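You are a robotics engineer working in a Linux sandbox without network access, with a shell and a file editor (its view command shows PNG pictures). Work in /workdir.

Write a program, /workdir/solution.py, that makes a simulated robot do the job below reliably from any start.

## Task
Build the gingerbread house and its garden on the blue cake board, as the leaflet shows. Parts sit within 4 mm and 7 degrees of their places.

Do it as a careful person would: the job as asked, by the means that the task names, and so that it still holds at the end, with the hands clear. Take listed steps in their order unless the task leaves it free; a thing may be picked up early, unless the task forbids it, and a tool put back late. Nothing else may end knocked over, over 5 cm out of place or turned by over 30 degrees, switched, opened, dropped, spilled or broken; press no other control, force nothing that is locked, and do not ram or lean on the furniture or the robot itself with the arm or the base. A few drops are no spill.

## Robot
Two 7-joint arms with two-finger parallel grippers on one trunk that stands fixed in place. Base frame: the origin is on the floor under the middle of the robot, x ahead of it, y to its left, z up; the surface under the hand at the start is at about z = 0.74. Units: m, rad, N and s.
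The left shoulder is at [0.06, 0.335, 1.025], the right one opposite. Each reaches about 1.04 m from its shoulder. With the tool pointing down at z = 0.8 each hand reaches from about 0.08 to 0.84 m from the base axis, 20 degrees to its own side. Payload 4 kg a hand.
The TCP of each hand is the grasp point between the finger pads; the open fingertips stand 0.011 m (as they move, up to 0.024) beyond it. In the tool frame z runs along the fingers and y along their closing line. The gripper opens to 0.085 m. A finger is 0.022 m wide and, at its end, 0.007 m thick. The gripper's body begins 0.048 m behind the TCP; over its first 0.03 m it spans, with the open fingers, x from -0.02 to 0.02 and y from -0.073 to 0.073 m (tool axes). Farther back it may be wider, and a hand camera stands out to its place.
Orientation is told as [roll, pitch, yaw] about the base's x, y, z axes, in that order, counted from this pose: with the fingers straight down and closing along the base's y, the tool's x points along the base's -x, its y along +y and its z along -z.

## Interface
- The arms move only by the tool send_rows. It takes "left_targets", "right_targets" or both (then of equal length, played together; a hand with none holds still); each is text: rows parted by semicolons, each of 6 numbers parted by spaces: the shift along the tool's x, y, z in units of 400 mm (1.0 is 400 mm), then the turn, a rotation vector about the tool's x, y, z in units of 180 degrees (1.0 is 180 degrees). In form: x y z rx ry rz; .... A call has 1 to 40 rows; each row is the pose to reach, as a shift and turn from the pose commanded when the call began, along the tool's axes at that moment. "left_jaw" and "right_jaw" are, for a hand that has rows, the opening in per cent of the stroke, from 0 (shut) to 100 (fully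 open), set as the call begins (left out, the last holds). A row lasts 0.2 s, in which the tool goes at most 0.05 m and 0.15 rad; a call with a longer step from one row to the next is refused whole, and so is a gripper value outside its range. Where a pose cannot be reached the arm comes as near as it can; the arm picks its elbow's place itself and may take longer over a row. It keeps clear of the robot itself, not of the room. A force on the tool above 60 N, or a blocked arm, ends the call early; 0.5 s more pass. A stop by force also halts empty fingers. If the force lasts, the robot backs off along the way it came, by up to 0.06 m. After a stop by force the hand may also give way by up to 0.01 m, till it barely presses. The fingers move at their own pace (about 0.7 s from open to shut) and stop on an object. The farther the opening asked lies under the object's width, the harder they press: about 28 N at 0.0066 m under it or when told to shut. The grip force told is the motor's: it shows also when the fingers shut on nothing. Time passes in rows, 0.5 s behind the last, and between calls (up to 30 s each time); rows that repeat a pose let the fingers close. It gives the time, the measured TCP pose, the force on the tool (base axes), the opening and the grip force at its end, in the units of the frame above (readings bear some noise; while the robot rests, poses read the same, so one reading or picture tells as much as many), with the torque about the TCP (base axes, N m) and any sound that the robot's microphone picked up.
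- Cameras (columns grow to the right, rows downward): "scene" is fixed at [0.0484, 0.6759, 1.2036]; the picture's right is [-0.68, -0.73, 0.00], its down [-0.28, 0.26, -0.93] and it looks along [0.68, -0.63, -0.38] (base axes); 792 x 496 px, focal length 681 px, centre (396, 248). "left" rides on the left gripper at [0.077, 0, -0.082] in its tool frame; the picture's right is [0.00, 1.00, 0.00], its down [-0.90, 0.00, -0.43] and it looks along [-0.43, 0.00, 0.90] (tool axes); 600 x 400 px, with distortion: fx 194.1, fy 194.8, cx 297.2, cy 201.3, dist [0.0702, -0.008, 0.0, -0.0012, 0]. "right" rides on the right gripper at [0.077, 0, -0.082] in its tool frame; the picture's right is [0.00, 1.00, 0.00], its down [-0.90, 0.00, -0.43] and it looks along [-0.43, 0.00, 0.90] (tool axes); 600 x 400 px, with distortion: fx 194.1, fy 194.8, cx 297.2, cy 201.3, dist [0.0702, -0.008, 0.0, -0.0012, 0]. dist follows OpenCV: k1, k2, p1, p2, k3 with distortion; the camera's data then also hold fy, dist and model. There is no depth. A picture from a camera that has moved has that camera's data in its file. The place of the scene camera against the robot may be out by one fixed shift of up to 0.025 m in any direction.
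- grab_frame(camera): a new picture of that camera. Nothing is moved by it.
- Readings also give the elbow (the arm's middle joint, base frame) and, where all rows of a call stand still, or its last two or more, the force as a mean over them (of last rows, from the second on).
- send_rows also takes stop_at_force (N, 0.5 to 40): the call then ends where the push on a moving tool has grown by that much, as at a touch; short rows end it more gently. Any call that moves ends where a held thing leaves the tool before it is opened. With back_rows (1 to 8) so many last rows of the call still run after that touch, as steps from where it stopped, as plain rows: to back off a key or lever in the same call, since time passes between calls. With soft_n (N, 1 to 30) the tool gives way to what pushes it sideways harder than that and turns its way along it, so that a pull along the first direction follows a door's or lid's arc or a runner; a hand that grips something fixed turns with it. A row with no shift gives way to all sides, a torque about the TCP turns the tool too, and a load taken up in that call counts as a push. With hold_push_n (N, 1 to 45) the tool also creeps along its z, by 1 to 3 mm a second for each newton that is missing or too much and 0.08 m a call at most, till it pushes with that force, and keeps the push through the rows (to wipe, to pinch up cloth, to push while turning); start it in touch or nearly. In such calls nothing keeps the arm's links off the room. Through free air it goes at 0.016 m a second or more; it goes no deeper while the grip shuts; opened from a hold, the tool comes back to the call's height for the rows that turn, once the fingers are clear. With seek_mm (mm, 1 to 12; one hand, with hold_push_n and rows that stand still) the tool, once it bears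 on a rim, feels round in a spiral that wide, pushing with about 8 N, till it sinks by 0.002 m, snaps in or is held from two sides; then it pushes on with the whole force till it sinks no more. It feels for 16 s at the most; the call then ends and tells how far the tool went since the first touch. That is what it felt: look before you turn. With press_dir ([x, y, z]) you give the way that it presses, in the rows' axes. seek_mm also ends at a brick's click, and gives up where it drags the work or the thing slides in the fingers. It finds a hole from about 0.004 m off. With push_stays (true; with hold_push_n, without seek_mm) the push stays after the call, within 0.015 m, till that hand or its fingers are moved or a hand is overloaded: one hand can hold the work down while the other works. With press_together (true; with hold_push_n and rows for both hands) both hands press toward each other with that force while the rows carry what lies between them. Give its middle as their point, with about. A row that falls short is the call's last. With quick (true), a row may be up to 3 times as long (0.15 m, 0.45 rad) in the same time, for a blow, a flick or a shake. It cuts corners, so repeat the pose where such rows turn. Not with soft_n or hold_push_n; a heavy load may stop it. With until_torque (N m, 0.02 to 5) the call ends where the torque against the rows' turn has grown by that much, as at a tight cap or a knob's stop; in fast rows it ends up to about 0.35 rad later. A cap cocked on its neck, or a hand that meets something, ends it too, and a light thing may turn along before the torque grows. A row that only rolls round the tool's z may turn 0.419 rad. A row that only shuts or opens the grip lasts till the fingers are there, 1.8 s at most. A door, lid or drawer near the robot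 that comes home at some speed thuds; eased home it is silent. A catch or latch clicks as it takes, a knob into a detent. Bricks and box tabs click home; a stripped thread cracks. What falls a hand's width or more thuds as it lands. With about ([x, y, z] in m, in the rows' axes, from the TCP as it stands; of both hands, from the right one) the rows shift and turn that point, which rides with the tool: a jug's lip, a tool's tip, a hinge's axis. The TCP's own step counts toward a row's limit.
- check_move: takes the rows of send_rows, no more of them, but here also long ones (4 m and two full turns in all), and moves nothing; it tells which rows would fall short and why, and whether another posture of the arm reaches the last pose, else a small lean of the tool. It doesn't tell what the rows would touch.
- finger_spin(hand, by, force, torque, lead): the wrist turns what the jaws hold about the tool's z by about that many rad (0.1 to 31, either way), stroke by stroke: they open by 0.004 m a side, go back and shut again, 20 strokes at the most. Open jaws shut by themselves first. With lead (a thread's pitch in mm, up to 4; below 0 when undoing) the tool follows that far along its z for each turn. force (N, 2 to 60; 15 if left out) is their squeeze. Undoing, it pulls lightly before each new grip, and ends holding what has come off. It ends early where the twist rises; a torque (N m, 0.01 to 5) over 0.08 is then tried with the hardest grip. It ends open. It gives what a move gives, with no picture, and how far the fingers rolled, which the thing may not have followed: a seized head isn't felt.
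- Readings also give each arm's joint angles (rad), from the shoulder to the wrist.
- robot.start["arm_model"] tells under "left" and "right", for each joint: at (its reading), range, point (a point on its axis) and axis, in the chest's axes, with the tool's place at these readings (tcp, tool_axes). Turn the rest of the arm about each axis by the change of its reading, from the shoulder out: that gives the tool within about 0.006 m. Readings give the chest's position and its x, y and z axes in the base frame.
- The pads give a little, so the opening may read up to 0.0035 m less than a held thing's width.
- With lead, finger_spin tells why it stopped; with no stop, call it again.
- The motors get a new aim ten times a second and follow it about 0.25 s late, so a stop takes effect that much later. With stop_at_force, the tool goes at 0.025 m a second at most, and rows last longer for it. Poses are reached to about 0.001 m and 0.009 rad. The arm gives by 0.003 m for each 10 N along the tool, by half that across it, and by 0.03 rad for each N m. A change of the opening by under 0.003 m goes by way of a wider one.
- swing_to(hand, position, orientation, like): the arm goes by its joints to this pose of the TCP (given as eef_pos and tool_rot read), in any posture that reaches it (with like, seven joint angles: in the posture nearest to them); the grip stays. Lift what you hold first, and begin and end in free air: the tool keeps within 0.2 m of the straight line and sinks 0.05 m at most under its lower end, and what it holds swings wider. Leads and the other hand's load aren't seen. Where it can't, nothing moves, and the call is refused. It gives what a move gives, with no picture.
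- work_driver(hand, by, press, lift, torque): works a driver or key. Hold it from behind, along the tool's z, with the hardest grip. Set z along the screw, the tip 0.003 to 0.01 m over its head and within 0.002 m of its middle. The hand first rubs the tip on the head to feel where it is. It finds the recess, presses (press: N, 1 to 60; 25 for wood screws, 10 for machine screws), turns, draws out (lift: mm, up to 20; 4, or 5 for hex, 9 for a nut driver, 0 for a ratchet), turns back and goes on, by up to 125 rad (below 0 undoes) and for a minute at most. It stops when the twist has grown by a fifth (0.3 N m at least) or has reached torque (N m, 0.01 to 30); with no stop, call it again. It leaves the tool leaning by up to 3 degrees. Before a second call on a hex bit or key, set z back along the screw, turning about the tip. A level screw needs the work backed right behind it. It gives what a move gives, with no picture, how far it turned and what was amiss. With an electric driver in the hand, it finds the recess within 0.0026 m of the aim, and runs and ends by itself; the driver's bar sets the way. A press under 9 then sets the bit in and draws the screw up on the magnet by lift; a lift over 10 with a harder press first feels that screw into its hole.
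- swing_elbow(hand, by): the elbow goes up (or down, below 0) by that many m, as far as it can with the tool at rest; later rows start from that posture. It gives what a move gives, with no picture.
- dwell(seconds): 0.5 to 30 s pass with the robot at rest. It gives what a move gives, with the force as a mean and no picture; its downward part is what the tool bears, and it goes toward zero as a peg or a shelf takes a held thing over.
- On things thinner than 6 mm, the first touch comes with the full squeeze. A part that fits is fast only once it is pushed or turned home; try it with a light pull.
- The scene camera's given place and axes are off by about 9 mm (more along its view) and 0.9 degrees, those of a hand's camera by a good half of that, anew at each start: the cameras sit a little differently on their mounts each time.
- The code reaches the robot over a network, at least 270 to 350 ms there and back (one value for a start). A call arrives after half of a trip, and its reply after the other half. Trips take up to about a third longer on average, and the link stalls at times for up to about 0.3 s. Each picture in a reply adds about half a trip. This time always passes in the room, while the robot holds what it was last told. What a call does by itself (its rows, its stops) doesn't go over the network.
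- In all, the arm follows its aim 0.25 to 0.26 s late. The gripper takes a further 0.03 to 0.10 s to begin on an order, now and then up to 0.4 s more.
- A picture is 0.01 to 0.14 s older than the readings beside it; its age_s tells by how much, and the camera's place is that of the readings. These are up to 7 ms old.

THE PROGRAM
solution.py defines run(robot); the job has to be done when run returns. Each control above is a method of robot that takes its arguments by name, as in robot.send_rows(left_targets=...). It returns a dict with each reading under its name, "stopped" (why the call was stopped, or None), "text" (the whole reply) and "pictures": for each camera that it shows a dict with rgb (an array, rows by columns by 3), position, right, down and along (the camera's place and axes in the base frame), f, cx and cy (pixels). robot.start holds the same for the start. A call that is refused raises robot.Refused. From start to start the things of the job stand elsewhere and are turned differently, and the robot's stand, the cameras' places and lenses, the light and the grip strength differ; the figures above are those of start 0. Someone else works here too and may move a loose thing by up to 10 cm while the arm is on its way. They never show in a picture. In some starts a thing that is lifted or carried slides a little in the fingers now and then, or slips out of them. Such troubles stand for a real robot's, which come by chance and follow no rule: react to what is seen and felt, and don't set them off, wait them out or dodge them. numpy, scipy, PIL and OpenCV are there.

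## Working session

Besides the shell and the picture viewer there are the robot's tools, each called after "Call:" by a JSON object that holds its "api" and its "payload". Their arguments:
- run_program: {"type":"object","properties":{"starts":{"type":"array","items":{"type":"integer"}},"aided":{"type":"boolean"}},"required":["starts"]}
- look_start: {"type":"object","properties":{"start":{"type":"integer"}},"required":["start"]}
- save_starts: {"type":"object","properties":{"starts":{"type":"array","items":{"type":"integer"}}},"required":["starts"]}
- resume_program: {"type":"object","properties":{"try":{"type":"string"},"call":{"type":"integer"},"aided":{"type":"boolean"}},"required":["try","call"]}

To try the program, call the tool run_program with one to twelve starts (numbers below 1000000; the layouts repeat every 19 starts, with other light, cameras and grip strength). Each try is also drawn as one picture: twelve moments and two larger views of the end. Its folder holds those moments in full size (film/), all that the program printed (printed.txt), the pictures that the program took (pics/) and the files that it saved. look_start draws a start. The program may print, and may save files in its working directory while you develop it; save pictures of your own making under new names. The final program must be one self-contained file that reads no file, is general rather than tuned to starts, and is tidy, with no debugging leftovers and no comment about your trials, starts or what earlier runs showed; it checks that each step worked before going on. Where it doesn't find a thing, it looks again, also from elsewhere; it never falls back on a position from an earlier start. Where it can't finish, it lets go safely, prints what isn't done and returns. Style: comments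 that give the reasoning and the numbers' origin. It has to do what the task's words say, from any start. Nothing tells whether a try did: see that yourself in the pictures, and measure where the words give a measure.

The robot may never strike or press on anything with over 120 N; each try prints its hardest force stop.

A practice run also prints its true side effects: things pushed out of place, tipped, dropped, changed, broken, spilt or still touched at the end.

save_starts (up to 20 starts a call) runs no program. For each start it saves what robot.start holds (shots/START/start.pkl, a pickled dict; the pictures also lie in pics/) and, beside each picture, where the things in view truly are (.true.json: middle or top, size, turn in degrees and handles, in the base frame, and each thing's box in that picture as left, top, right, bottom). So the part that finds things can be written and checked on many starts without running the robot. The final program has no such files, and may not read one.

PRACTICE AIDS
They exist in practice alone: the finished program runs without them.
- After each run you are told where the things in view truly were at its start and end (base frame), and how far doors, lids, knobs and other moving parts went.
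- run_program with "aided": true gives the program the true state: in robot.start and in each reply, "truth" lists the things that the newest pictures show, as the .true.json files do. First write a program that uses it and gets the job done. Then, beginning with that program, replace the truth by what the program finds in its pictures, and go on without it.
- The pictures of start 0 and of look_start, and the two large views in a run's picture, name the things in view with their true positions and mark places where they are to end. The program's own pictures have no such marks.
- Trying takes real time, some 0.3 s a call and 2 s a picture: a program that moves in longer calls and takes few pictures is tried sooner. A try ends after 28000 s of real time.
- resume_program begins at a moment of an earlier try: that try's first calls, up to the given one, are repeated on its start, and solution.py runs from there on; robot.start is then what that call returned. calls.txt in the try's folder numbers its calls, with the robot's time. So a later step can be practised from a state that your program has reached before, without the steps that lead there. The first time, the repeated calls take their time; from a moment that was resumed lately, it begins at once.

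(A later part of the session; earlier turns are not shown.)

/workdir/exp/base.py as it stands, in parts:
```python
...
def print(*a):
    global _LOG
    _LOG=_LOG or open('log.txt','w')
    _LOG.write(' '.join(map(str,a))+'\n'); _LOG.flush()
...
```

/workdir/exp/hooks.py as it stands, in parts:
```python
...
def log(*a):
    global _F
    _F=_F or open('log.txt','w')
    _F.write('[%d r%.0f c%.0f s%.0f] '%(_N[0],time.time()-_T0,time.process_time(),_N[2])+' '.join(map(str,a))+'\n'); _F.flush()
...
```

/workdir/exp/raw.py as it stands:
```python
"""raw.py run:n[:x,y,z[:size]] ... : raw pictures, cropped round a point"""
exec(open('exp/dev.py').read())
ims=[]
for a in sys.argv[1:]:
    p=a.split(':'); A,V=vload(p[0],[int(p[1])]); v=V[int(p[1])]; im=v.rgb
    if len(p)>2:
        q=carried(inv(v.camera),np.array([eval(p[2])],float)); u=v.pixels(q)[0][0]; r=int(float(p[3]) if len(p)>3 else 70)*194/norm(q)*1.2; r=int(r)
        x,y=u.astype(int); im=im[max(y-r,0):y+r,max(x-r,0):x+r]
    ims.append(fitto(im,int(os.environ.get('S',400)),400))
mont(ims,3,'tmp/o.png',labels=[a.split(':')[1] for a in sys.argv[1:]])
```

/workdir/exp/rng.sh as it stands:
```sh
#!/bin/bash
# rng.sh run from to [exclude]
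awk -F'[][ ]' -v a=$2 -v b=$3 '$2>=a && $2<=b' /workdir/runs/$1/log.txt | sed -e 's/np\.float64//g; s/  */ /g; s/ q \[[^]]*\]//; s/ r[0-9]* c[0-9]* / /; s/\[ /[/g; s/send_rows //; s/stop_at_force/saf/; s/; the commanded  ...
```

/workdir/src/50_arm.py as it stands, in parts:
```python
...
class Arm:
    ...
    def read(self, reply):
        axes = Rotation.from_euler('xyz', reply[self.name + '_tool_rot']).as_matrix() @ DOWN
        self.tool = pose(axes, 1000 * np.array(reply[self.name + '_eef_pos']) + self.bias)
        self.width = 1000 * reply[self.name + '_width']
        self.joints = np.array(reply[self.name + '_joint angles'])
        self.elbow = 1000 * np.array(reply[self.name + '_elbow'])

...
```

View /workdir/tmp/o.png

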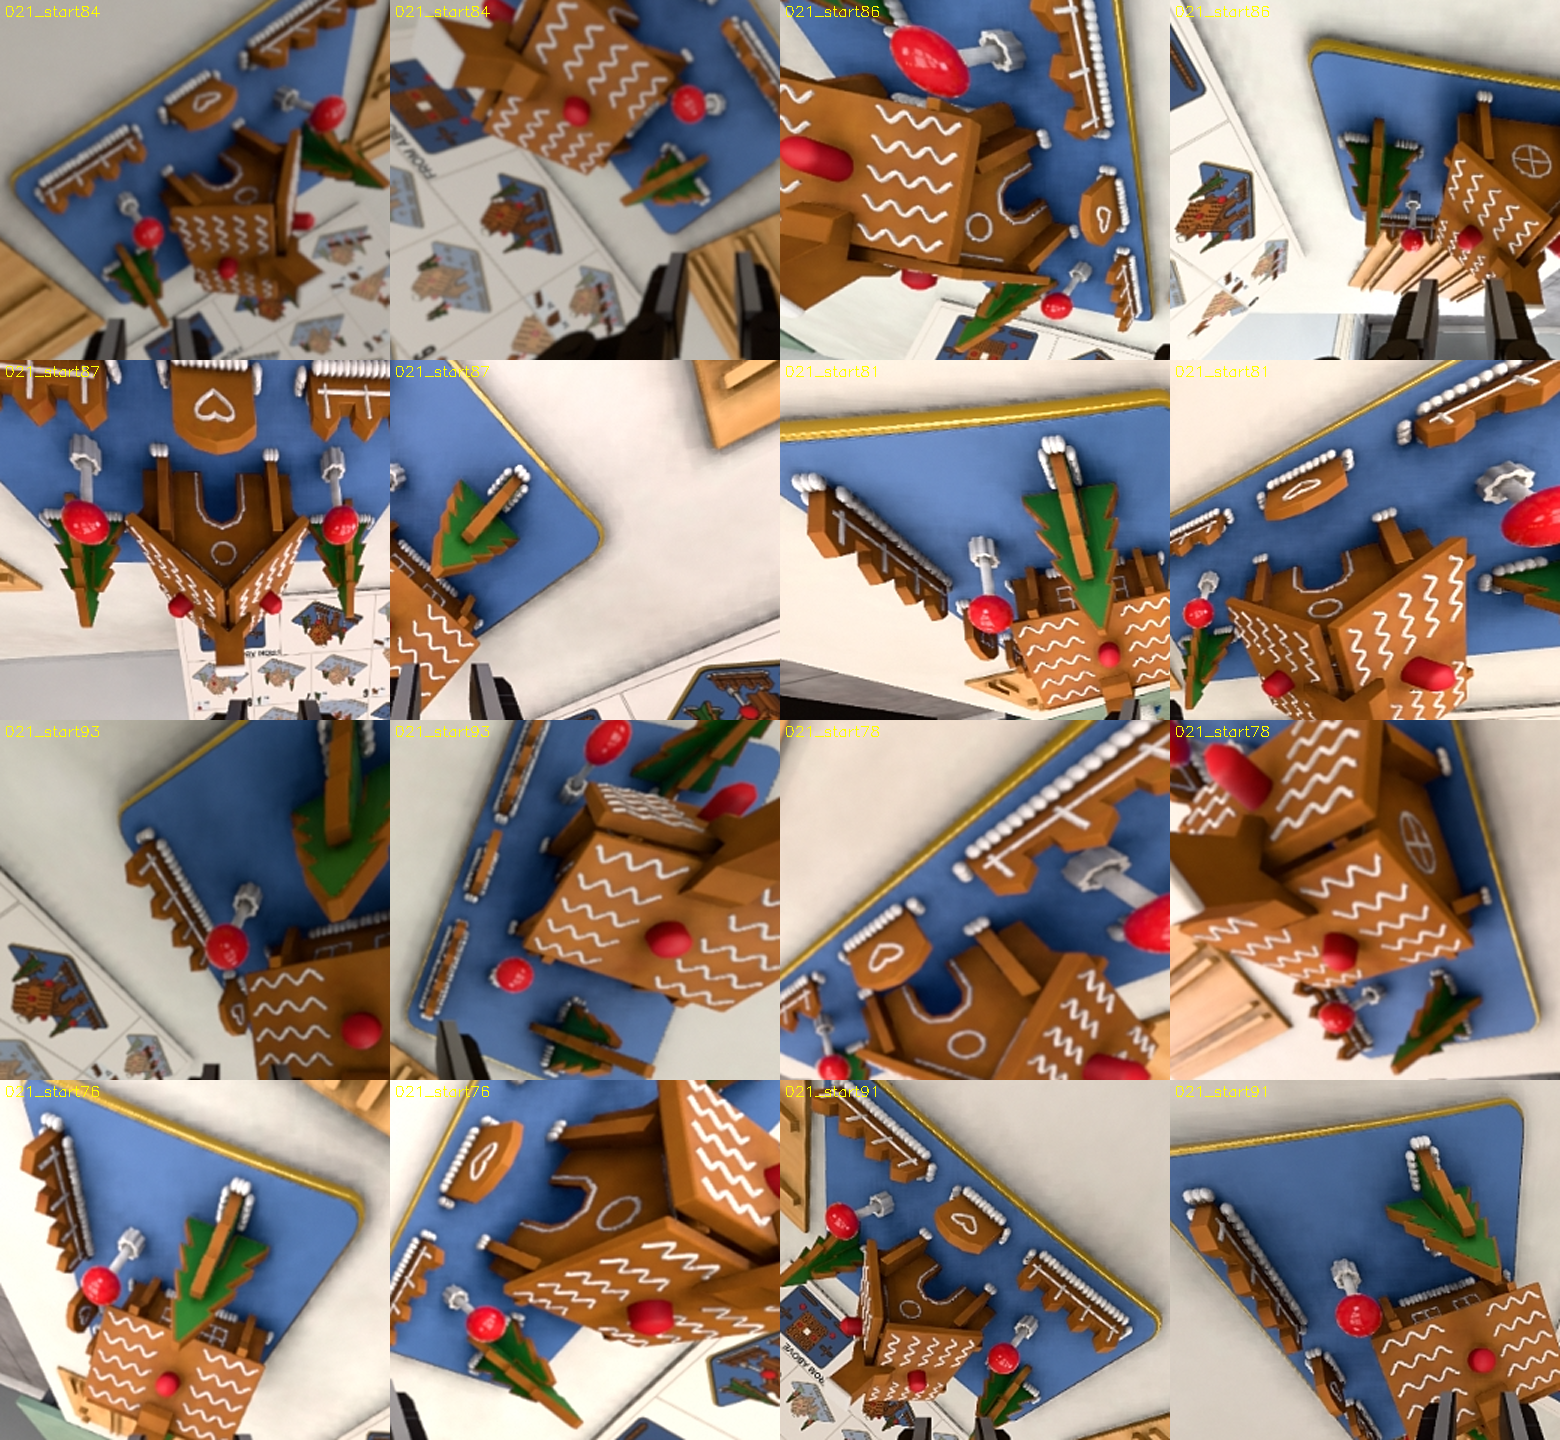

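```bash
cd /workdir && W=190 bash exp/rng.sh 021_start84 640 676 | cut -c1-190; echo ....; W=190 bash exp/rng.sh 021_start84 755 778 | cut -c1-190; echo ...;  W=190 bash exp/rng.sh 021_start84 840 862 | cut -c1-190
```

```text
[640 s958] . left 6 [701.7 411.8 889.6] F [0.1, 0.1, 0.1] w 0.0075 
[640 s958] PUT left pointed tree half [108. 30. 0.]
[642 s960] . right 6 [519.9 -87.2 902.6] F [0.0, -0.6, 0.0] w 0.0373 
[644 s963] . right 8 [462.8 -345.8 939.8] F [0.8, -0.3, -0.2] w 0.0373 
[646 s966] . right 8 [402.3 -602.5 981.5] F [-0.3, -0.5, 0.3] w 0.0373 
[648 s969] . left 8 [699.5 362.8 1034.6] F [-0.3, -0.3, 0.1] w 0.0066 
[650 s972] . left 8 [699.1 90.3 1037.1] F [0.6, -0.4, 1.0] w 0.0066 
[652 s975] . left 9 [701.6 -76.9 945.5] F [0.1, -0.8, -0.3] w 0.0066 
[653 s975] pic 101 left
[655 s978] . right 7 [520.4 -464.8 952.4] F [-0.5, -0.8, -0.6] w 0.0373 
[657 s981] . right 8 [657. -308.3 917.6] F [-0.4, 0.0, -0.5] w 0.0373 
[659 s984] . right 8 [795.1 -151.2 878.4] F [-0.5, 1.6, 0.6] w 0.0373 
[660 s984] pic 102 right
[660 s984] measure pointed tree half True [101, 102] moved [0.4 1.3 1.1 0.3 0.3 0.4] blur 0.77 fit 149 0.83 credit 0.38 262 (0.8s)
[662 s988] . right 5 [669.9 -171.9 843.4] F [0.3, 0.2, 0.6] w 0.0373 
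[663 s988] pic 103 right
[663 s988] measure pointed tree half True [101, 102, 103] moved [0.2 1.4 1.1 0.3 0.4 0.1] blur 0.57 fit 277 0.84 credit 0.73 929 (0.6s)
[663 s988] follow cake board True [101, 102, 103] moved [1.6 0.2 0.5 -0. 0. -0.1] [842. 0.74] (0.3s)
[664 s992] . left 1 [701.4 -81.6 947.2] F [0.1, -0.3, -0.8] w 0.0066 
[665 s993] . left 1 [701.1 -81.7 947.6] F [0.6, 0.6, -0.3] w 0.0066 
[666 s994] . left 1 [700.9 -81.9 947.4] F [-1.1, -0.5, -0.7] w 0.0066 
[667 s996] . left 7 {'saf': 7} [701.1 -83.1 919.9] F [-0.4, 0.4, -0.5] w 0.0066 
[668 s1001] . left 25 {'saf': 7} [702.4 -84.4 886.2] F [-0.2, -0.6, 0.8] w 0.0066 row 18 (left hand): the force on the tool changed by as much as was asked; the commanded pose now lies on th
[669 s1001] pic 104 right
[670 s1001] pic 105 left
[670 s1001] follow cake board True [104, 105] moved [0.4 -0.4 0.3 -0. -0. 0.1] [519. 0.74] (0.2s)
[670 s1001] measure pointed tree half True [104, 105] moved [0.1 -1.3 -0.3 -0.4 -0.2 -1.1] blur 1.09 fit 167 0.74 credit 0.72 832 (0.6s)
[672 s1006] . right 7 [773.7 -178.2 838.3] F [0.3, -0.5, 0.0] w 0.0373 
[673 s1006] pic 106 right
[673 s1006] measure pointed tree half True [104, 105, 106] moved [-0.3 -1.4 -0.3 -0.5 -0.1 -0.8] blur 0.80 fit 275 0.73 credit 0.79 2014 (0.5s)
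[674 s1011] . left 16 [699.9 -79.1 946.3] F [-0.3, 0.5, -0.1] w 0.0066 
[674 s1011] PRINT Trouble: the pointed tree half did not go home.
[675 s1012] . left 1 {'left_jaw': 0.0} [699.8 -79.1 946.2] F [-0.8, -0.2, 0.6] w 0.0066 
[675 s1012] RECOUNT [707. -84. 831.]
....
[755 s1146] . right 7 [704.9 -144.7 904.3] F [-0.4, 0.0, -0.6] w 0.0373 
[757 s1148] . right 8 [631.1 -0.6 905.7] F [0.4, 0.4, -0.2] w 0.0373 
[758 s1148] pic 120 right
[758 s1148] measure pointed tree half True [119, 120] moved [-0.9 0.9 -0. 0.2 0.4 -0.3] blur 0.79 fit 207 0.86 credit 0.87 2071 (0.8s)
[760 s1153] . right 10 [615.6 -220.9 1019.5] F [-0.2, -0.6, 0.8] w 0.0373 
[762 s1156] . right 10 [584.1 -170.7 1064.7] F [0.2, -0.2, 0.0] w 0.0373 
[764 s1160] . right 10 [553.1 -122. 1104.2] F [0.1, -0.1, 0.7] w 0.0373 
[766 s1163] . right 10 [626.9 -3.9 953.6] F [0.9, 0.2, 0.7] w 0.0373 
[767 s1163] pic 121 right
[767 s1163] measure pointed tree half True [119, 120, 121] moved [-1.2 0.9 0.1 0.2 0.4 -0.2] blur 0.64 fit 354 0.82 credit 0.86 2476 (0.5s)
[767 s1163] follow cake board True [119, 120, 121] moved [-0.3 -0.3 0.4 0. -0. -0.1] [860. 0.85] (0.2s)
[768 s1167] . left 1 [695. 136.1 940.1] F [0.3, 0.0, -0.8] w 0.0068 
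[769 s1169] . left 7 {'saf': 7} [695.4 136.6 911.9] F [-0.1, -0.9, 0.3] w 0.0068 
[770 s1174] . left 25 {'saf': 7} [697.7 136.5 880.9] F [0.4, -0.2, 2.8] w 0.0068 row 18 (left hand): the force on the tool changed by as much as was asked; the commanded pose now lies on the
[771 s1174] pic 122 right
[772 s1174] pic 123 left
[772 s1174] follow cake board True [122, 123] moved [-0.1 -0.1 -0.2 -0. -0. 0. ] [464. 0.83] (0.2s)
[772 s1174] measure pointed tree half True [122, 123] moved [1. -0.4 1.5 -0.2 0.7 -0.8] blur 1.42 fit 162 0.60 credit 0.77 575 (0.9s)
[774 s1178] . right 6 [672. -57.8 906.6] F [0.5, 1.3, -1.2] w 0.0373 
[775 s1178] pic 124 right
[775 s1178] measure pointed tree half True [122, 123, 124] moved [-1.8 -0.9 -0.9 -0.2 0.4 -0.4] blur 1.00 fit 304 0.61 credit 0.74 1283 (1.5s)
[776 s1184] . left 15 [695.3 136.5 937.9] F [0.0, -0.5, 0.1] w 0.0068 
[776 s1184] PRINT Trouble: the pointed tree half did not go home.
[777 s1185] . left 1 {'left_jaw': 0.0} [695.2 136.7 937.3] F [0.2, -0.7, -0.2] w 0.0068 
[777 s1185] RECOUNT [701. 137. 832.]
...
[841 s1270] . right 9 [495.1 -329.9 956.4] F [-0.5, -0.3, -0.3] w 0.0373 
[843 s1273] . right 11 [616.1 17.1 910.1] F [0.0, -0.2, 0.5] w 0.0373 
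[844 s1273] pic 129 right
[844 s1273] measure pointed tree half True [128, 129] moved [1.5 0.2 1.2 -0.2 -0.4 0.4] blur 0.79 fit 219 0.82 credit 0.87 2084 (0.7s)
[846 s1279] . right 9 [614.7 22.7 910.9] F [0.4, 0.6, -1.0] w 0.0373 
[848 s1282] . right 11 [609.3 23. 860.9] F [-1.0, -0.2, -0.3] w 0.0373 
[849 s1282] pic 130 right
[849 s1282] measure pointed tree half True [128, 129, 130] moved [1.8 0.2 1.3 -0.2 -0.4 0.6] blur 0.59 fit 329 0.75 credit 0.84 3661 (0.6s)
[849 s1282] follow cake board True [128, 129, 130] moved [0.3 -0. 0.2 0. 0. -0. ] [634. 0.78] (0.2s)
[850 s1286] . left 1 [694. 136.9 939. ] F [-0.1, -0.2, 0.0] w 0.0068 
[851 s1287] . left 1 [694.5 135.8 939.1] F [-0.3, -0.2, -0.3] w 0.0068 
[852 s1288] . left 1 [695.3 136.3 939. ] F [0.1, 0.0, 0.0] w 0.0068 
[853 s1291] . left 7 {'saf': 7} [694.4 135.5 913.7] F [-0.7, -0.4, 0.5] w 0.0068 
[854 s1297] . left 26 {'saf': 7} [694.5 136.5 862.4] F [-0.8, -0.3, 1.5] w 0.0068 row 26 (left hand): the force on the tool changed by as much as was asked; the commanded pose now lies on th
[855 s1297] pic 131 right
[856 s1297] pic 132 left
[856 s1297] follow cake board True [131, 132] moved [0.2 -0. -0.3 -0. 0. 0.1] [288. 0.68] (0.2s)
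[856 s1297] measure pointed tree half True [131, 132] moved [-2.5 -0. 3.3 0.1 4.6 -0.2] blur 3.51 fit 85 0.48 credit 0.55 362 (1.3s)
[858 s1302] . right 6 [600.9 45.4 866.4] F [0.0, 0.1, -0.8] w 0.0373 
[859 s1302] pic 133 right
[859 s1302] measure pointed tree half True [131, 132, 133] moved [-0. -0.2 -0.7 0.1 0.3 -0.8] blur 0.93 fit 220 0.66 credit 0.71 1028 (0.8s)
[860 s1308] . left 20 [695.1 135. 940.7] F [-0.3, 1.1, 0.7] w 0.0068 
[860 s1308] PRINT Trouble: the pointed tree half did not go home.
[861 s1309] . left 1 {'left_jaw': 0.0} [695. 135.1 940.4] F [0.0, 0.4, -0.1] w 0.0068 
[861 s1309] RECOUNT [698. 137. 814.]
```

```bash
cd /workdir && export OMP_NUM_THREADS=1 OPENBLAS_NUM_THREADS=1; cat runs/01[68]_*/log.txt runs/021_*/log.txt | grep PRINT | sed -E 's/.*PRINT //; s/[0-9]+\.[0-9]/N/g; s/(left|right) hand/hand/' | sort | uniq -c | sort -rn | head -40; python exp/raw.py 021_start84:106:706,-81,810:130 021_start84:124:698,137,810:130 021_start84:130:698,137,820:170 021_start84:131:698,137,800:130 021_start84:133:698,137,800:130 021_start84:134:698,137,780:170 021_start84:135:698,137,780:170 021_start84:136:698,137,780:170
```

```text
     28 Trouble: the lollipop does not sit.
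     22 All parts sit in their places.
     16 Trouble: the window gable did not go home.
     14 Trouble: the right arm refused a move: it found no way there; nothing moved.
      5 Trouble: the left arm has no free way.
      4 Trouble: the pointed tree half has slipped in the hand.
      4 Trouble: the pointed tree half did not go home.
      4 Trouble: the lollipop did not go home.
      2 Trouble: the lollipop cannot be set down as it lies in the hand.
      2 Trouble: the fingers shut to N mm on the forked tree half, not N.
      2 Trouble: the chimney is no longer where it was.
      1 Trouble: the wall did not go home.
      1 Trouble: the roof panel is not where the hand was to take it.
      1 Trouble: the roof panel has slipped in the hand.
      1 Trouble: the lollipop has slipped in the hand.
      1 Trouble: the forked tree half is not where the hand was to take it.
      1 Trouble: the forked tree half is not seen where it should be.
      1 Trouble: the forked tree half is no longer where it was.
      1 Trouble: the forked tree half has slipped in the hand.
      1 Trouble: the forked tree half did not go home.
      1 Trouble: the forked tree half cannot be set down as it lies in the hand.
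      1 Trouble: the fence did not go home.
      1 Trouble: the door gable is no longer where it was.
      1 Trouble: the door gable did not go home.
      1 Not in place: roof panel, roof panel, chimney, forked tree half, forked tree half, pointed tree half, pointed tree half, lollipop, lollipop, fence, gate, fence.
```

View /workdir/tmp/o.png

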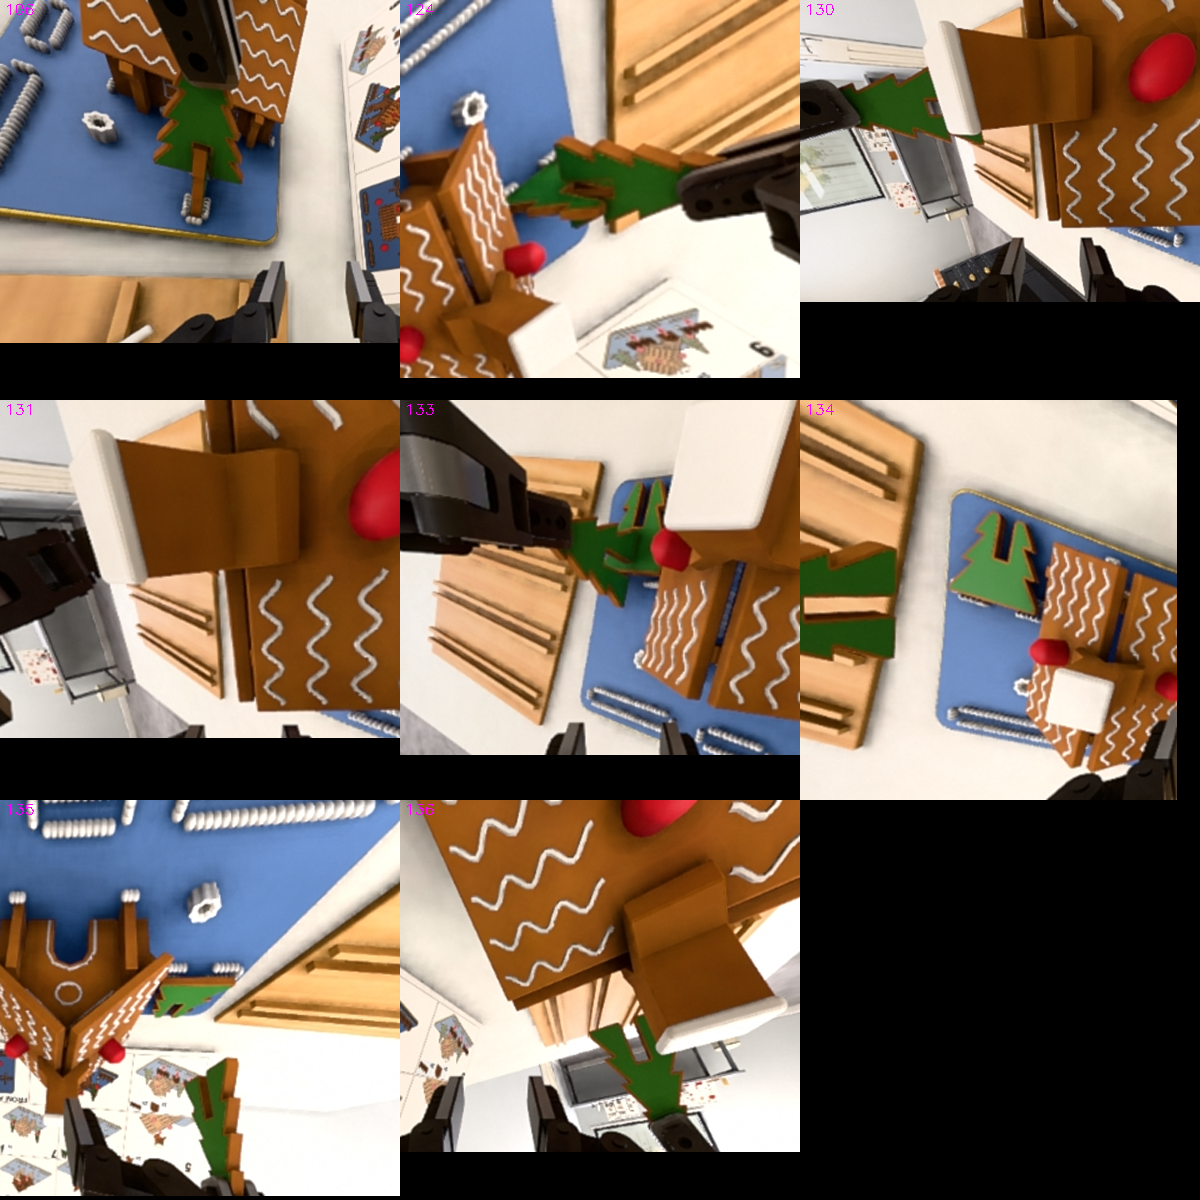

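```bash
cd /workdir && export OMP_NUM_THREADS=1 OPENBLAS_NUM_THREADS=1; grep -E 'forked|RELEASE|SITS' runs/021_start84/log.txt | sed -E 's/ r[0-9]+ c[0-9]+//; s/ +/ /g' | cut -c1-170 | head -48; cat exp/dev.py | cut -c1-260; cat src/30_vision.py | sed -n '120,288p'
```

```text
[148 s193] measure forked tree half True [4, 2, 3, 1] moved [-0.6 0.6 0. 0.3 -0.3 -0.1] blur 1.17 fit 500 0.52 credit 0.51 1258 (1.5s)
[148 s193] measure forked tree half True [3, 4, 2, 1] moved [-0.8 0.6 0.3 0.4 0.1 0. ] blur 1.07 fit 483 0.64 credit 0.60 1213 (1.5s)
[191 s284] RELEASE wall 0.40 [ 1. -0.1 -1.3 -0.3 -0.3 -0.2]
[195 s290] put SITS wall 0.38 [ 1.1 0.1 -1.1 0.8 -0.1 -0.2] (6.0s)
[230 s341] RELEASE wall 0.12 [ 0.2 -0.2 0.1 -0.8 0.2 -0.2]
[234 s347] put SITS wall 0.18 [-0.1 -0. -0.6 0.7 0.1 -0. ] (5.3s)
[269 s404] RELEASE window gable 0.37 [-0.1 -0.7 0.7 0.7 0.2 -0.3]
[273 s410] put SITS window gable 0.33 [-0.1 -1. -0.1 0.4 0.3 -0.1] (5.7s)
[329 s498] RELEASE door gable 0.35 [-0.8 0.8 0.8 0.9 -0. 0.5]
[333 s503] put SITS door gable 0.33 [-0.8 1.1 0. 1.2 -0. 0.6] (8.2s)
[394 s596] RELEASE roof panel 0.32 [ 0.9 -0.9 0.3 0.2 0.1 -0. ]
[398 s602] put SITS roof panel 0.31 [ 1. -0.7 0.1 -0.1 0.1 -0.1] (6.0s)
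[437 s662] RELEASE roof panel 0.14 [ 0.2 -0.1 -0.5 -0. -0.4 -0.2]
[441 s668] put SITS roof panel 0.14 [ 0.1 -0.3 -0.5 -0.1 -0.3 -0.1] (6.3s)
[483 s734] RELEASE chimney 0.32 [-1.1 -0.5 -0. -0.8 -0.3 -1.3]
[487 s739] put SITS chimney 0.36 [-0.7 0.3 -0.8 -0.9 -0.8 -0.9] (9.2s)
[487 s739] choose forked tree half 2.2 left (0.2s)
[487 s739] choose forked tree half 2.2 left (0.4s)
[487 s739] TAKE left forked tree half w7.0 at [-8. -0. 66.] z [-0.38 0. -0.92] y [0. 1. 0.] lean 22 wider (np.float64(0.0),) [574. 430. 780.]
[498 s759] measure forked tree half True [81] moved [-0. 0.6 0. 0.2 0.1 -0.3] blur 1.67 fit 61 0.75 credit 0.75 464 (0.2s)
[505 s771] PUT left forked tree half [108. 30. 0.]
[527 s801] measure forked tree half True [82, 83] moved [ 0.1 -0.1 3.8 -1.6 -0.5 0.4] blur 1.08 fit 131 0.79 credit 0.91 1427 (0.8s)
[532 s808] measure forked tree half True [82, 83, 84] moved [-0.1 -0.4 2.6 -0.4 0.4 -0.3] blur 0.70 fit 200 0.70 credit 0.90 1622 (0.8s)
[540 s820] measure forked tree half True [85, 86] moved [-2.5 6.5 -3.2 3.3 2.4 15. ] blur 4.72 fit 78 0.49 credit 0.80 534 (1.3s)
[552 s837] measure forked tree half True [85, 86, 87] moved [-1. -0.2 -1.4 -0. 0.6 -1.1] blur 0.97 fit 154 0.55 credit 0.89 1714 (1.8s)
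[552 s837] RELEASE forked tree half 0.24 [ 0.6 0.1 -0.1 0. 0.7 -1.2]
[556 s842] measure forked tree half True [88, 89] moved [-0.4 -0.4 0.3 -0.8 -0.6 0.8] blur 0.86 fit 191 0.81 credit 0.90 2047 (0.3s)
[556 s842] put SITS forked tree half 0.12 [ 0.1 -0.3 0.2 -0.8 0. -0.4] (10.8s)
[556 s842] choose forked tree half 0.6 left (0.0s)
[556 s842] TAKE left forked tree half w7.0 at [-12. 0. 54.] z [ 0. -0. -1.] y [0. 1. 0.] lean 1 wider (np.float64(0.0),) [638. 424. 780.]
[569 s861] measure forked tree half True [91] moved [ 0. 0.4 -0.1 -0.2 -0. 0.2] blur 1.78 fit 82 0.65 credit 0.70 665 (0.2s)
[576 s872] PUT left forked tree half [-108. 30. 0.]
[601 s902] measure forked tree half True [92, 93] moved [-0.7 0.9 1.5 0.8 0.7 0.6] blur 0.78 fit 139 0.83 credit 0.94 2018 (0.6s)
[612 s913] measure forked tree half True [92, 93, 94] moved [-0.9 0.8 1.4 0.4 0.6 0.3] blur 0.61 fit 241 0.85 credit 0.94 3071 (0.8s)
[620 s926] measure forked tree half True [95, 96] moved [ 0.5 -0.2 -0.4 -0.3 -0.3 -0.7] blur 1.30 fit 108 0.72 credit 0.88 1457 (0.7s)
[620 s926] RELEASE forked tree half 0.51 [ 1.9 0.5 0.3 -0.3 -0.3 -1. ]
[624 s932] measure forked tree half True [97, 98] moved [-1. 0.5 -0.7 0.5 0.2 0.7] blur 0.76 fit 183 0.85 credit 0.87 1923 (0.4s)
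[624 s932] put SITS forked tree half 0.36 [ 1. 1. -0.3 0.2 -0.1 -0.4] (10.1s)
[694 s1037] measure forked tree half True [109, 108, 107] moved [ 0.3 -0.5 -1. 0.6 0.4 0.3] blur 0.90 fit 329 0.75 credit 0.83 1770 (0.6s)
[729 s1102] RELEASE pointed tree half 0.15 [ 0. 0.5 -0.3 0.1 -0.2 0.4]
[733 s1108] put SITS pointed tree half 0.16 [ 0.4 0.3 -0.4 -0.1 -0.3 -0.3] (11.6s)
[830 s1246] measure forked tree half True [125, 127] moved [-1.2 -0.3 -0.2 -0.3 0.5 0.3] blur 1.55 fit 135 0.46 credit 0.76 210 (0.8s)
[830 s1246] measure forked tree half True [125, 127, 126] moved [-1.2 -0.7 0.8 -7. 0.2 0.5] blur 0.82 fit 337 0.81 credit 0.83 1611 (0.4s)
[898 s1356] measure forked tree half True [134, 135] moved [ 0.9 0.6 0.2 0.7 -1.3 -0. ] blur 1.25 fit 157 0.62 credit 0.69 518 (1.1s)
[898 s1356] measure forked tree half False [136, 135, 134] moved [-0. 0. 0. 0. -0. 0.] blur 2.40 fit 215 0.06 credit -0.15 1505 (1.7s)
[898 s1356] search forked tree half [696.8 135.5 764.3] z[ 0.99 0.04 -0.13] x[-0.04 1. 0. ] (1.3s)
[927 s1405] measure forked tree half True [137, 138, 139] moved [-0.2 -0.2 0.1 -0.3 0.3 0.2] blur 0.71 fit 204 0.57 credit 0.63 1702 (1.5s)
[933 s1418] RELEASE pointed tree half 48.29 [-182.7 61.6 -11.8 0.2 0.2 -89.3]
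"""offline helpers: loads src/*.py into this namespace"""
import glob,pickle,sys,time,os
for f in sorted(glob.glob('/workdir/src/*.py')): exec(compile(open(f).read(),f,'exec'))
sys.path.insert(0,'/workdir/exp')
from mont import mont
np.set_printoptions(suppress=True,linewidth=200,precision=2)
class FakeArm:
    def __init__(s,name,lens): s.name=name; s.lens=lens; s.whites=[]; s.mount=Body(None,MOUNT,spreads((6,6,9),.012)); s.side=1 if name=='left' else -1
def tool_of(l,h): return pose(Rotation.from_euler('xyz',l[h+'_tool_rot']).as_matrix()@np.diag([-1,1,-1]),np.array(l[h+'_eef_pos'])*1000)
def load(run,usecam=1):
    L=pickle.load(open(f'/workdir/runs/{run}/log.pkl','rb'))
    A={h:FakeArm(h,L['start']['pictures'][h]) for h in('left','right')}
    V=[]
    for l in L['log']:
        if l['cam']=='scene': continue
        p=l['reply']['pictures'][l['cam']]; tools={A[h]:tool_of(l['last'],h) for h in A}
        c=pose(np.array([p['right'],p['down'],p['along']]).T,np.array(p['position'])*1000)@inv(MOUNT)
        if usecam==1: tools[A[l['cam']]]=c
        if usecam==2: tools[A[l['cam']]][:3,:3]=c[:3,:3]
        v=View(A[l['cam']],tools,{A[h]:l['last'][h+'_width']*1000 for h in A},p['rgb']); v.arm.whites.append(white_of(v.rgb)); v.tag=l['tag']; v.given=c; V.append(v)
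    return A,V,L['start']['truth']
def draw(v,movers,bodies=(),scale=3,crop=True,reach=2,pad=15):
    im=cv2.resize(v.rgb,None,fx=scale,fy=scale,interpolation=cv2.INTER_CUBIC); allp=[]
    for b in movers:
        P,O,K=v.outline(b,list({*bodies,*movers}))
        if not len(P): continue
        px,w,_,_=v.slopes(b,P,O); off,cl=v.offsets(px,w,K,reach); allp.append(px)
        for p,o,c,wi in zip(px,off,cl,w):
            q=tuple(np.round((p+.5)*scale-.5).astype(int).tolist())
            cv2.circle(im,q,1,(0,255,0) if c>.3 and abs(o)<1 else (0,255,255) if c>.3 else (255,0,255),-1)
    if crop and allp:
        a=np.vstack(allp); lo=np.maximum(a.min(0)-pad,0).astype(int)*scale; hi=(a.max(0)+pad).astype(int)*scale; im=im[lo[1]:hi[1],lo[0]:hi[0]]
    return im
def fitto(im,w,h):
    s=min(w/im.shape[1],h/im.shape[0]); return cv2.resize(im,None,fx=s,fy=s,interpolation=cv2.INTER_AREA if s<1 else cv2.INTER_CUBIC)
def ortho(v,at,ur,vr,res,step=10):
    U,W=np.meshgrid(np.arange(*ur,res),np.arange(vr[1],vr[0],-res))
    uv=v.pixels(carried(inv(v.camera)@at,np.stack([U,W,0*U],-1)))[0].astype(np.float32)
    im=cv2.remap(v.rgb,uv[...,0],uv[...,1],cv2.INTER_CUBIC)
    for a in range(-(-ur[0]//step)*step,ur[1],step):
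        x=round((a-ur[0])/res)
        if a%(2*step)==0: cv2.putText(im,str(a),(x-10,10),0,.35,(0,0,255),1)
        for b in range(-(-vr[0]//step)*step,vr[1],step):
            y=round((vr[1]-b)/res); cv2.circle(im,(x,y),1,(255,0,255) if (a%50 or b%50) else (0,255,0),-1)
    for b in range(-(-vr[0]//(2*step))*2*step,vr[1],2*step): cv2.putText(im,str(b),(0,round((vr[1]-b)/res)+4),0,.35,(0,0,255),1)
    return im
def tpose(t): return shift(np.array(t['centre'])*1000)@spin(t['yaw'])
def cal(run):
    A,V,T=load(run); bp,M=pickle.load(open('/workdir/tmp/cal.pkl','rb'))[run,1]
    for h in A: A[h].mount.pose=M[h]
    return A,V,T,Body(BOARD,bp)
def resid(v,b,bodies=(),reach=2):
    P,O,K=v.outline(b,list({*bodies,b}))
    if not len(P): return np.zeros((0,9))
    px,w,J,_=v.slopes(b,P,O); off,cl=v.offsets(px,w,K,reach); sc=norm(J[:,:3],axis=1)
    return np.c_[P,O,K,off/sc,sc][(cl>.3)&(np.abs(off)<1.6)]
SH={'gingerbread wall':WALL,'gingerbread door gable':DOOR,'gingerbread window gable':WINDOW,'forked tree half':FORKED,'pointed tree half':POINTED,'gingerbread fence':FENCE,'gingerbread gate':GATE}
def plates(T): return [Body(SH[t['name']],tpose(t)@shift((0,0,-SH[t['name']].box[1,2]/2)),spreads(3,.03)) for t in T if t['name'] in SH]
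def racks(T):
    w=sorted([t for t in T if t['name']=='gingerbread wall'],key=lambda t:t['centre'][0])[0]; g=[t for t in T if 'gate' in t['name']][0]
    return [Body(RACK,tpose(w)@shift((0,0,-28))),Body(TRAY,tpose(g)@shift((0,0,-22.5)))]
NAMED={s.name:s for s in PARTS+[BOARD,RACK,TRAY]}
class FakeRobot:
    def __init__(s,lens):
        s.start={'pictures':lens,'chest position':[0,0,1.025]}
        for h,sd in(('left',1),('right',-1)):
            s.start.update({h+'_tool_rot':[0,0,0],h+'_eef_pos':[.4,.47*sd,1.],h+'_width':.085,h+'_joint angles':[0]*7,h+'_elbow':[0,0,0]})
def bodies_of(snap,A):
    out=[]
    for name,at,arm,box in snap:
        if name=='leaflet': b=leaflet(at,box[1,1])
        elif name in NAMED: b=Body(NAMED[name],at,spreads(3,.03))
        else: continue
        b.arm=A.get(arm); out.append(b)
    return out
def vload(run,which=None):
    d=glob.glob(f'/workdir/runs/{run}')[0]; R=FakeRobot(pickle.load(open(d+'/lens.pkl','rb')))
    A={h:Arm(R,h) for h in('left','right')}; A['left'].other=A['right']; A['right'].other=A['left']
    F=sorted(glob.glob(d+'/v[0-9]*.pkl')); V={}
    last=pickle.load(open(F[-1],'rb')); mounts=pickle.load(open(d+'/end.pkl','rb'))['mounts'] if os.path.exists(d+'/end.pkl') else last['mounts']
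    for h in A: A[h].mount.pose=mounts[h]
    for f in F:
        n=int(os.path.basename(f)[1:-4])
        if which is not None and n not in which: continue
        p=pickle.load(open(f,'rb')); v=View(A[p['arm']],{A[h]:t for h,t in p['tools'].items()},{A[h]:w for h,w in p['widths'].items()},p['rgb'])
        v.arm.whites.append(p['white']); v.n=n; v.truth=p['truth']; v.bodies=bodies_of(p['bodies'],A); V[n]=v
    return A,V
def wload(run,A,name='end.pkl'):
    p=pickle.load(open(f'/workdir/runs/{run}/{name}','rb')); return bodies_of(p['bodies'] if isinstance(p,dict) else p,A)
        covered = np.zeros(grid.shape[:2], np.uint8)
        for shape, at in self.hands + [(body.shape, body.place(self)) for body in bodies if body.shape not in BASES]:
            if (shape, at.tobytes()) not in self.covers:
                far = eye + 1200 * self.rays(grid) if far is None else far
                self.covers[shape, at.tobytes()] = shape.blocks(carried(inv(at), eye[None])[0], carried(inv(at), far))
            covered |= self.covers[shape, at.tobytes()].reshape(covered.shape)
        covered = cv2.dilate(cv2.resize(covered, (columns, rows), interpolation=cv2.INTER_NEAREST), np.ones((5, 5)))
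        return (covered == 0) & (self.rgb.max(-1) > 40)

    def hidden(self, points, bodies, hands=True):
        """Which points (base frame) lie behind one of the bodies or a hand."""
        eye = self.camera[:3, 3]
        result = np.zeros(len(points), bool)
        for shape, at in self.hands * hands + [(body.shape, body.place(self)) for body in bodies]:
            back = inv(at)
            result[~result] = shape.blocks(carried(back, eye[None])[0], carried(back, points[~result]))
        return result

    def outline(self, body, bodies, every=1):
        """The body's edge points that show in this view, in its frame: places, outward ways, looks."""
        edges = {name: column[::every] for name, column in body.shape.edges.items()}
        at = body.place(self)
        into = inv(self.camera) @ at
        sight = unit(inv(into)[:3, 3] - edges['at'])
        outward = np.cross(edges['tangent'], sight)
        steep = norm(outward, axis=1) > .25     # an edge seen end on has no clear sides
        outward = unit(outward)
        first, second = dot(edges['first'], sight), dot(edges['second'], sight)
        sharp, line = edges['kind'] == SHARP, edges['kind'] == LINE
        # A sharp edge shows where one of its faces turns away, or where the two differ in look.
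        border = (first > .1) & (edges['look'] != edges['other'])
        shows = np.select([sharp, line], [border | (first * second < 0), first > .3], dot(outward, edges['first']) >= 0)
        look = np.where(sharp & ~border & (first < .1), edges['other'], edges['look'])
        toward = np.where((first > 0)[:, None], edges['second'], edges['first'])
        outward[sharp & (dot(outward, toward) < 0)] *= -1
        # The line of sight touches a ball or a rod a little nearer than its middle.
        lean = (edges['radius'] / norm(inv(into)[:3, 3] - edges['at'], axis=1))[:, None]
        radial = outward * np.sqrt(np.maximum(1 - lean ** 2, 0)) + sight * lean
        points = edges['at'] + edges['radius'][:, None] * radial
        keep = np.flatnonzero(shows & steep & (look != PLAIN) & self.pixels(carried(into, points))[1])
        # A point just outside the edge must be in plain view too, or the edge cannot be told.
        beside = carried(at, points[keep] + np.where(line[keep], 0, 1.5)[:, None] * outward[keep])
        lost = self.hidden(beside, bodies)
        # Nor can biscuit be told against biscuit behind it.
        brown = ~lost & (look[keep] == BISCUIT)
        behind = beside[brown] + 300 * unit(beside[brown] - self.camera[:3, 3])
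        lost[brown] = self.hidden(behind, [other for other in bodies if other.shape in PARTS], hands=False)
        # Nor a stick with beads or a ring near it: lines of sight are followed down to 2 mm above the board.
        for board, by in itertools.product([b for b in bodies if b.shape is BOARD and b is not body], (-2, 1.5, 4)):
            white = ~lost & (look[keep] == WHITE)
            near = carried(at, points[keep[white]] + by * outward[keep[white]])
            sights = unit(near - self.camera[:3, 3])
            lengths = (near[:, 2] - board.pose[2, 3] - 2) / np.maximum(-sights[:, 2], .1)
            lost[white] = self.hidden(near + lengths[:, None] * sights, [board], hands=False)
        keep = keep[~lost]
        if self.rgb is not None:    # black pixels are a hand's, where its model falls short
            u, v = (self.pixels(carried(into, points[keep]))[0].T + .5).astype(int)
            keep = keep[self.rgb[v, u].max(-1) > 40]
        return points[keep], outward[keep], look[keep]

    def slopes(self, body, points, outward):
        """Pixels of edge points, their run per mm outward, and the edges' answers to twists of body and camera."""
        into = inv(self.camera) @ body.place(self)
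        seen, seen_outward = carried(into, points), outward @ into[:3, :3].T
        pixels = self.pixels(seen)[0]
        run = (self.pixels(seen + .1 * seen_outward)[0] - pixels) / .1
        scale = norm(run, axis=1, keepdims=True)
        return (pixels, run / scale, scale * np.c_[outward, np.cross(points, outward)],
                -scale * np.c_[seen_outward, np.cross(seen, seen_outward)])

    def offsets(self, pixels, ways, look, reach):
        """How many pixels along its way the picture has each edge, and how clear that edge is (0 to 1)."""
        steps = np.arange(-reach - 2.5, reach + 2.6, .5)
        u, v = np.moveaxis(pixels[:, None] + steps[:, None] * ways[:, None], -1, 0).astype(np.float32)
        rows = len(self.rgb)
        colour = cv2.remap(self.rgb.astype(np.float32), u, v, cv2.INTER_LINEAR, borderMode=cv2.BORDER_REPLICATE)
        line = (look == ICING)[:, None]
        sheet = (np.where(line, BISCUIT, look[:, None]) * rows + np.clip(v, 0, rows - 1)).astype(np.float32)
        alike = cv2.remap(np.vstack(self.looks), u, sheet, cv2.INTER_LINEAR) / 255

        def near(values, by):
            return values[:, 4 + by:len(steps) - 4 + by]

        blue = colour[..., 2]
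        ridge = near(blue, 0) - (near(blue, -4) + near(blue, 4)) / 2
        change = near(colour, 2) - near(colour, -2)
        strength = np.select([line, look[:, None] == GREEN], [ridge, change @ (1, -1, 0)], norm(change, axis=-1))
        # White on the white table shows only by being brighter than its shadow.
        brighter = (look == WHITE)[:, None] * ramp(near(blue, -3) - near(blue, 3), 5, 30)
        inner, outer = np.maximum(near(alike, -3), near(alike, -4)), np.minimum(near(alike, 3), near(alike, 4))
        fits = np.where(line, np.maximum(near(alike, -4), near(alike, 4)),
                        inner * np.maximum(1 - outer / np.maximum(inner, .01), brighter))
        before, here, after = strength[:, :-2], strength[:, 1:-1], strength[:, 2:]
        clear = fits[:, 1:-1] * ramp(here, 8, 40) * ((here >= before) & (here > after))
        best = np.arange(len(pixels)), np.argmax(clear * np.exp(-(steps[5:-5] / reach) ** 2), axis=1)
        bend = np.minimum(before[best] - 2 * here[best] + after[best], -1e-6)
        return steps[5:-5][best[1]] + .25 * np.clip((before[best] - after[best]) / bend, -2, 2), clear[best]


WOBBLE = spreads(.3, .0015)     # what calibration leaves of a camera's error, anew in each view


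def weighed(slopes, trust, look):
    """Least-squares weights of edge points. Blur makes a whole outline seem up to 0.3 pixels too fat or too thin."""
    shared = trust * (look != ICING)
    return slopes.T * trust - np.outer(slopes.T @ shared, shared) / (shared.sum() + 1 / .3 ** 2)


def fit(views, movers, bodies, reaches=(6, 4, 3, 2, 2), mounts=(), start=None):
    """Moves the movers (and mounts) till their edges lie on those in the pictures.

    Each one's pose and doubt count as what is known beforehand, and are replaced by the result.
    The bodies are all that may stand in the way; the first mover may start from another pose.
    Returns for each mover how many of its edge points should show and what share of these was
    found within a pixel.
    """
    unknown = [*movers, *mounts, *(view.wobble for view in views)]
    known = [(u.pose, inv(u.doubt)) for u in (*movers, *mounts)] + [(np.eye(4), inv(WOBBLE))] * len(views)
    columns = {u: np.arange(6 * k, 6 * k + 6) for k, u in enumerate(unknown)}
    bodies = list({*bodies, *movers})
    outlines = {}
    if start is not None:
        movers[0].pose = start
    for count, reach in enumerate(reaches):
        blocks, tally = [], {mover: np.zeros(2) for mover in movers}
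        for view, mover in itertools.product(views, movers):
            if count % 2 == 0:
                outlines[view, mover] = view.outline(mover, bodies)
            points, outward, look = outlines[view, mover]
            if len(points):
                pixels, ways, by_body, by_camera = view.slopes(mover, points, outward)
                offset, clear = view.offsets(pixels, ways, look, reach)
                moving = [mover, view.wobble] + [view.arm.mount] * (view.arm.mount in mounts)
                blocks.append((np.concatenate([columns[u] for u in moving]),
                               np.hstack([by_body, by_camera, by_camera][:len(moving)]), offset, clear, look))
                tally[mover] += len(points), np.sum((clear > .3) & (np.abs(offset) < 1))
        step = np.zeros(6 * len(unknown))
        for tolerance in reach * np.array([1, .5, .3, .2, .2]):
            weight, pull = np.zeros((len(step), len(step))), np.zeros(len(step))
            for u, (before, sure) in zip(unknown, known):
                weight[np.ix_(columns[u], columns[u])] = sure
                pull[columns[u]] = sure @ twist(inv(u.pose) @ before)
            for index, slopes, offset, clear, look in blocks:
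                trust = clear / PIXEL ** 2 / (1 + ((offset - slopes @ step[index]) / tolerance / 2) ** 2) ** 2
                weights = weighed(slopes, trust, look)
                weight[np.ix_(index, index)] += weights @ slopes
                pull[index] += weights @ offset
            step = np.linalg.solve(weight, pull)
        for u in unknown:
            u.pose = u.pose @ untwist(step[columns[u]])
    doubt = inv(weight)
    for u in unknown:
        u.doubt = doubt[np.ix_(columns[u], columns[u])]
    return [(shown, found / max(shown, 1)) for shown, found in tally.values()]


def blur_of(shape, doubt):
    """The standard deviation of the shape's worst known key point."""
    slopes = np.concatenate([np.broadcast_to(np.eye(3), (len(shape.keys), 3, 3)),
                             np.cross(shape.keys[:, None], np.eye(3))], -1)
    return np.sqrt(np.einsum('kij,jl,kil->k', slopes, doubt, slopes).max())


def foreseen(view, body, bodies):
    """The blur that would be left of a body's pose after a picture from this view."""
    points, outward, look = view.outline(body, bodies, 2)
    slopes = view.slopes(body, points, outward)[2]
    gained = weighed(slopes, np.full(len(look), 1 / PIXEL ** 2), look) @ slopes
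    return blur_of(body.shape, inv(inv(body.doubt) + gained))
```

```bash
cd /workdir && python - <<'E'
import re,glob,numpy as np,collections
for key in('RELEASE','SITS'):
    D=collections.defaultdict(list)
    for f in glob.glob('runs/01[68]_*/log.txt')+glob.glob('runs/021_*/log.txt'):
        for m in re.finditer(key+r' ([a-z ]+) (\d+\.\d+) \[([^\]]*)\]',open(f).read()):
            v=np.array(m[3].split(),float)
            if float(m[2])<1.2: D[m[1]].append((np.linalg.norm(v[3:]),float(m[2])))
    print(key)
    for k,v in D.items(): v=np.array(v); print('  %-18s n %3d deg'%(k,len(v)),np.sort(v[:,0])[-5:].round(1),'misfit',np.sort(v[:,1])[-4:])
E
grep -E 'lollipop' runs/021_start81/log.txt | grep -E 'TAKE|RELEASE|SITS|PRINT|PUT' | sed -E 's/ r[0-9]+ c[0-9]+//; s/ +/ /g; s/wider \S+//' | cut -c1-170
```

```text
RELEASE
  wall               n  48 deg [0.8 0.8 0.9 0.9 0.9] misfit [0.47 0.52 0.63 0.66]
  window gable       n  23 deg [0.8 0.9 0.9 1.  1. ] misfit [0.5  0.51 0.56 0.6 ]
  door gable         n  23 deg [1.2 1.2 1.3 2.  2.5] misfit [0.49 0.52 0.55 0.74]
  roof panel         n  44 deg [0.6 0.9 1.1 1.1 1.7] misfit [0.39 0.42 0.43 0.44]
  chimney            n  22 deg [2.3 2.7 2.7 2.7 2.9] misfit [0.54 0.59 0.62 0.71]
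  forked tree half   n  45 deg [1.4 1.5 1.5 1.8 2.3] misfit [0.57 0.6  0.62 0.72]
  pointed tree half  n  45 deg [1.7 1.8 2.  2.  2.9] misfit [0.57 0.65 0.66 0.69]
  lollipop           n  71 deg [4.9 5.3 6.2 6.8 7. ] misfit [0.66 0.76 0.82 0.88]
  fence              n  44 deg [1.9 2.  2.2 2.6 3.2] misfit [0.47 0.51 0.54 0.54]
  gate               n  22 deg [2.3 2.6 2.6 2.8 3.1] misfit [0.5  0.53 0.54 0.55]
SITS
  wall               n  47 deg [0.9 0.9 0.9 1.1 1.6] misfit [0.38 0.39 0.45 0.48]
  window gable       n  23 deg [0.9 0.9 1.1 1.3 1.4] misfit [0.42 0.44 0.44 0.47]
  door gable         n  23 deg [0.9 1.  1.1 1.3 1.4] misfit [0.4  0.41 0.43 0.44]
  roof panel         n  44 deg [0.7 0.7 0.7 0.7 0.9] misfit [0.41 0.43 0.44 0.45]
  chimney            n  22 deg [2.  2.1 2.2 2.5 3. ] misfit [0.49 0.51 0.56 0.57]
  forked tree half   n  45 deg [1.3 1.3 1.5 1.5 1.7] misfit [0.38 0.42 0.45 0.57]
  pointed tree half  n  45 deg [1.7 1.7 1.7 2.  2.2] misfit [0.54 0.56 0.58 0.61]
  lollipop           n  43 deg [3.5 4.6 4.7 5.  6.2] misfit [0.66 0.68 0.73 0.8 ]
  fence              n  44 deg [1.4 1.4 1.6 1.7 1.8] misfit [0.51 0.52 0.53 0.81]
  gate               n  22 deg [1.8 2.  2.  2.3 2.5] misfit [0.4  0.48 0.59 0.84]
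[917 s1529] TAKE left lollipop w23.1 at [-20. 4. 59.] z [ 0.93 -0.19 -0.33] y [-0.4 -0.7 -0.6] lean 10  [423. -46. 750.]
[934 s1564] PUT left lollipop [-80. -35. 0.]
[971 s1626] RELEASE lollipop 0.32 [ 2.1 2.1 -0.8 1.3 -2. -0.7]
[992 s1661] PRINT Trouble: the lollipop does not sit.
[1028 s1724] TAKE left lollipop w23.2 at [-4. -2. 69.] z [ 0.21 0.14 -0.97] y [0.5 0.8 0.2] lean 12  [606. 145. 784.]
[1042 s1750] PUT left lollipop [-80. -35. 0.]
[1104 s1854] RELEASE lollipop 0.19 [-0.2 -0.9 -0.6 -0.6 0.5 -0.2]
[1123 s1884] PRINT Trouble: the lollipop does not sit.
[1148 s1934] TAKE left lollipop w23.2 at [ 0. -3. 63.] z [-0.02 0.27 -0.96] y [-0.5 -0.8 -0.2] lean 20  [606. 146. 785.]
[1164 s1961] PUT left lollipop [-80. -35. 0.]
[1192 s2014] RELEASE lollipop 0.52 [0.1 0.1 0.6 1.9 1.2 0.4]
[1215 s2049] PRINT Trouble: the lollipop does not sit.
[1237 s2089] TAKE left lollipop w23.2 at [ 0. -3. 63.] z [-0.02 0.27 -0.96] y [-0.5 -0.8 -0.2] lean 18  [607. 147. 785.]
[1254 s2121] PUT left lollipop [-80. -35. 0.]
[1290 s2178] RELEASE lollipop 0.26 [ 0.3 -0.6 0.3 0.4 -0.2 -0.3]
[1312 s2208] PRINT Trouble: the lollipop does not sit.
[1350 s2270] TAKE left lollipop w23.2 at [-2. -2. 63.] z [ 0.21 0.14 -0.97] y [0.5 0.8 0.2] lean 5  [608. 149. 785.]
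[1364 s2295] PUT left lollipop [-80. -35. 0.]
[1395 s2346] RELEASE lollipop 0.12 [ 0.9 -0.7 -0.2 -1.1 -1.3 -0.5]
[1414 s2376] PRINT Trouble: the lollipop does not sit.
[1439 s2422] TAKE left lollipop w23.1 at [-0. -0. 60.] z [ 0. 0. -1.] y [0.3 1. 0. ] lean 10  [605. 144. 784.]
[1454 s2448] PUT left lollipop [-80. -35. 0.]
[1488 s2509] RELEASE lollipop 0.13 [ 0.1 -0.6 -0. -0.2 -0.5 -0.3]
[1509 s2540] put SITS lollipop 0.13 [ 0.3 -0.7 -0.2 -0.3 -0. -0.6] (23.2s)
[1509 s2540] TAKE right lollipop w23.1 at [-3. 18. 62.] z [ 0.15 -0.86 -0.49] y [-1. -0.1 -0.1] lean 21  [ 566. -448. 750.]
[1520 s2563] PUT right lollipop [ 80. -35. 0.]
[1558 s2626] RELEASE lollipop 0.18 [0.4 0.9 0.5 0.7 0. 0.2]
[1581 s2664] put SITS lollipop 0.51 [-1.1 -0.5 -1.1 0.7 -0.1 0.3] (21.4s)
```

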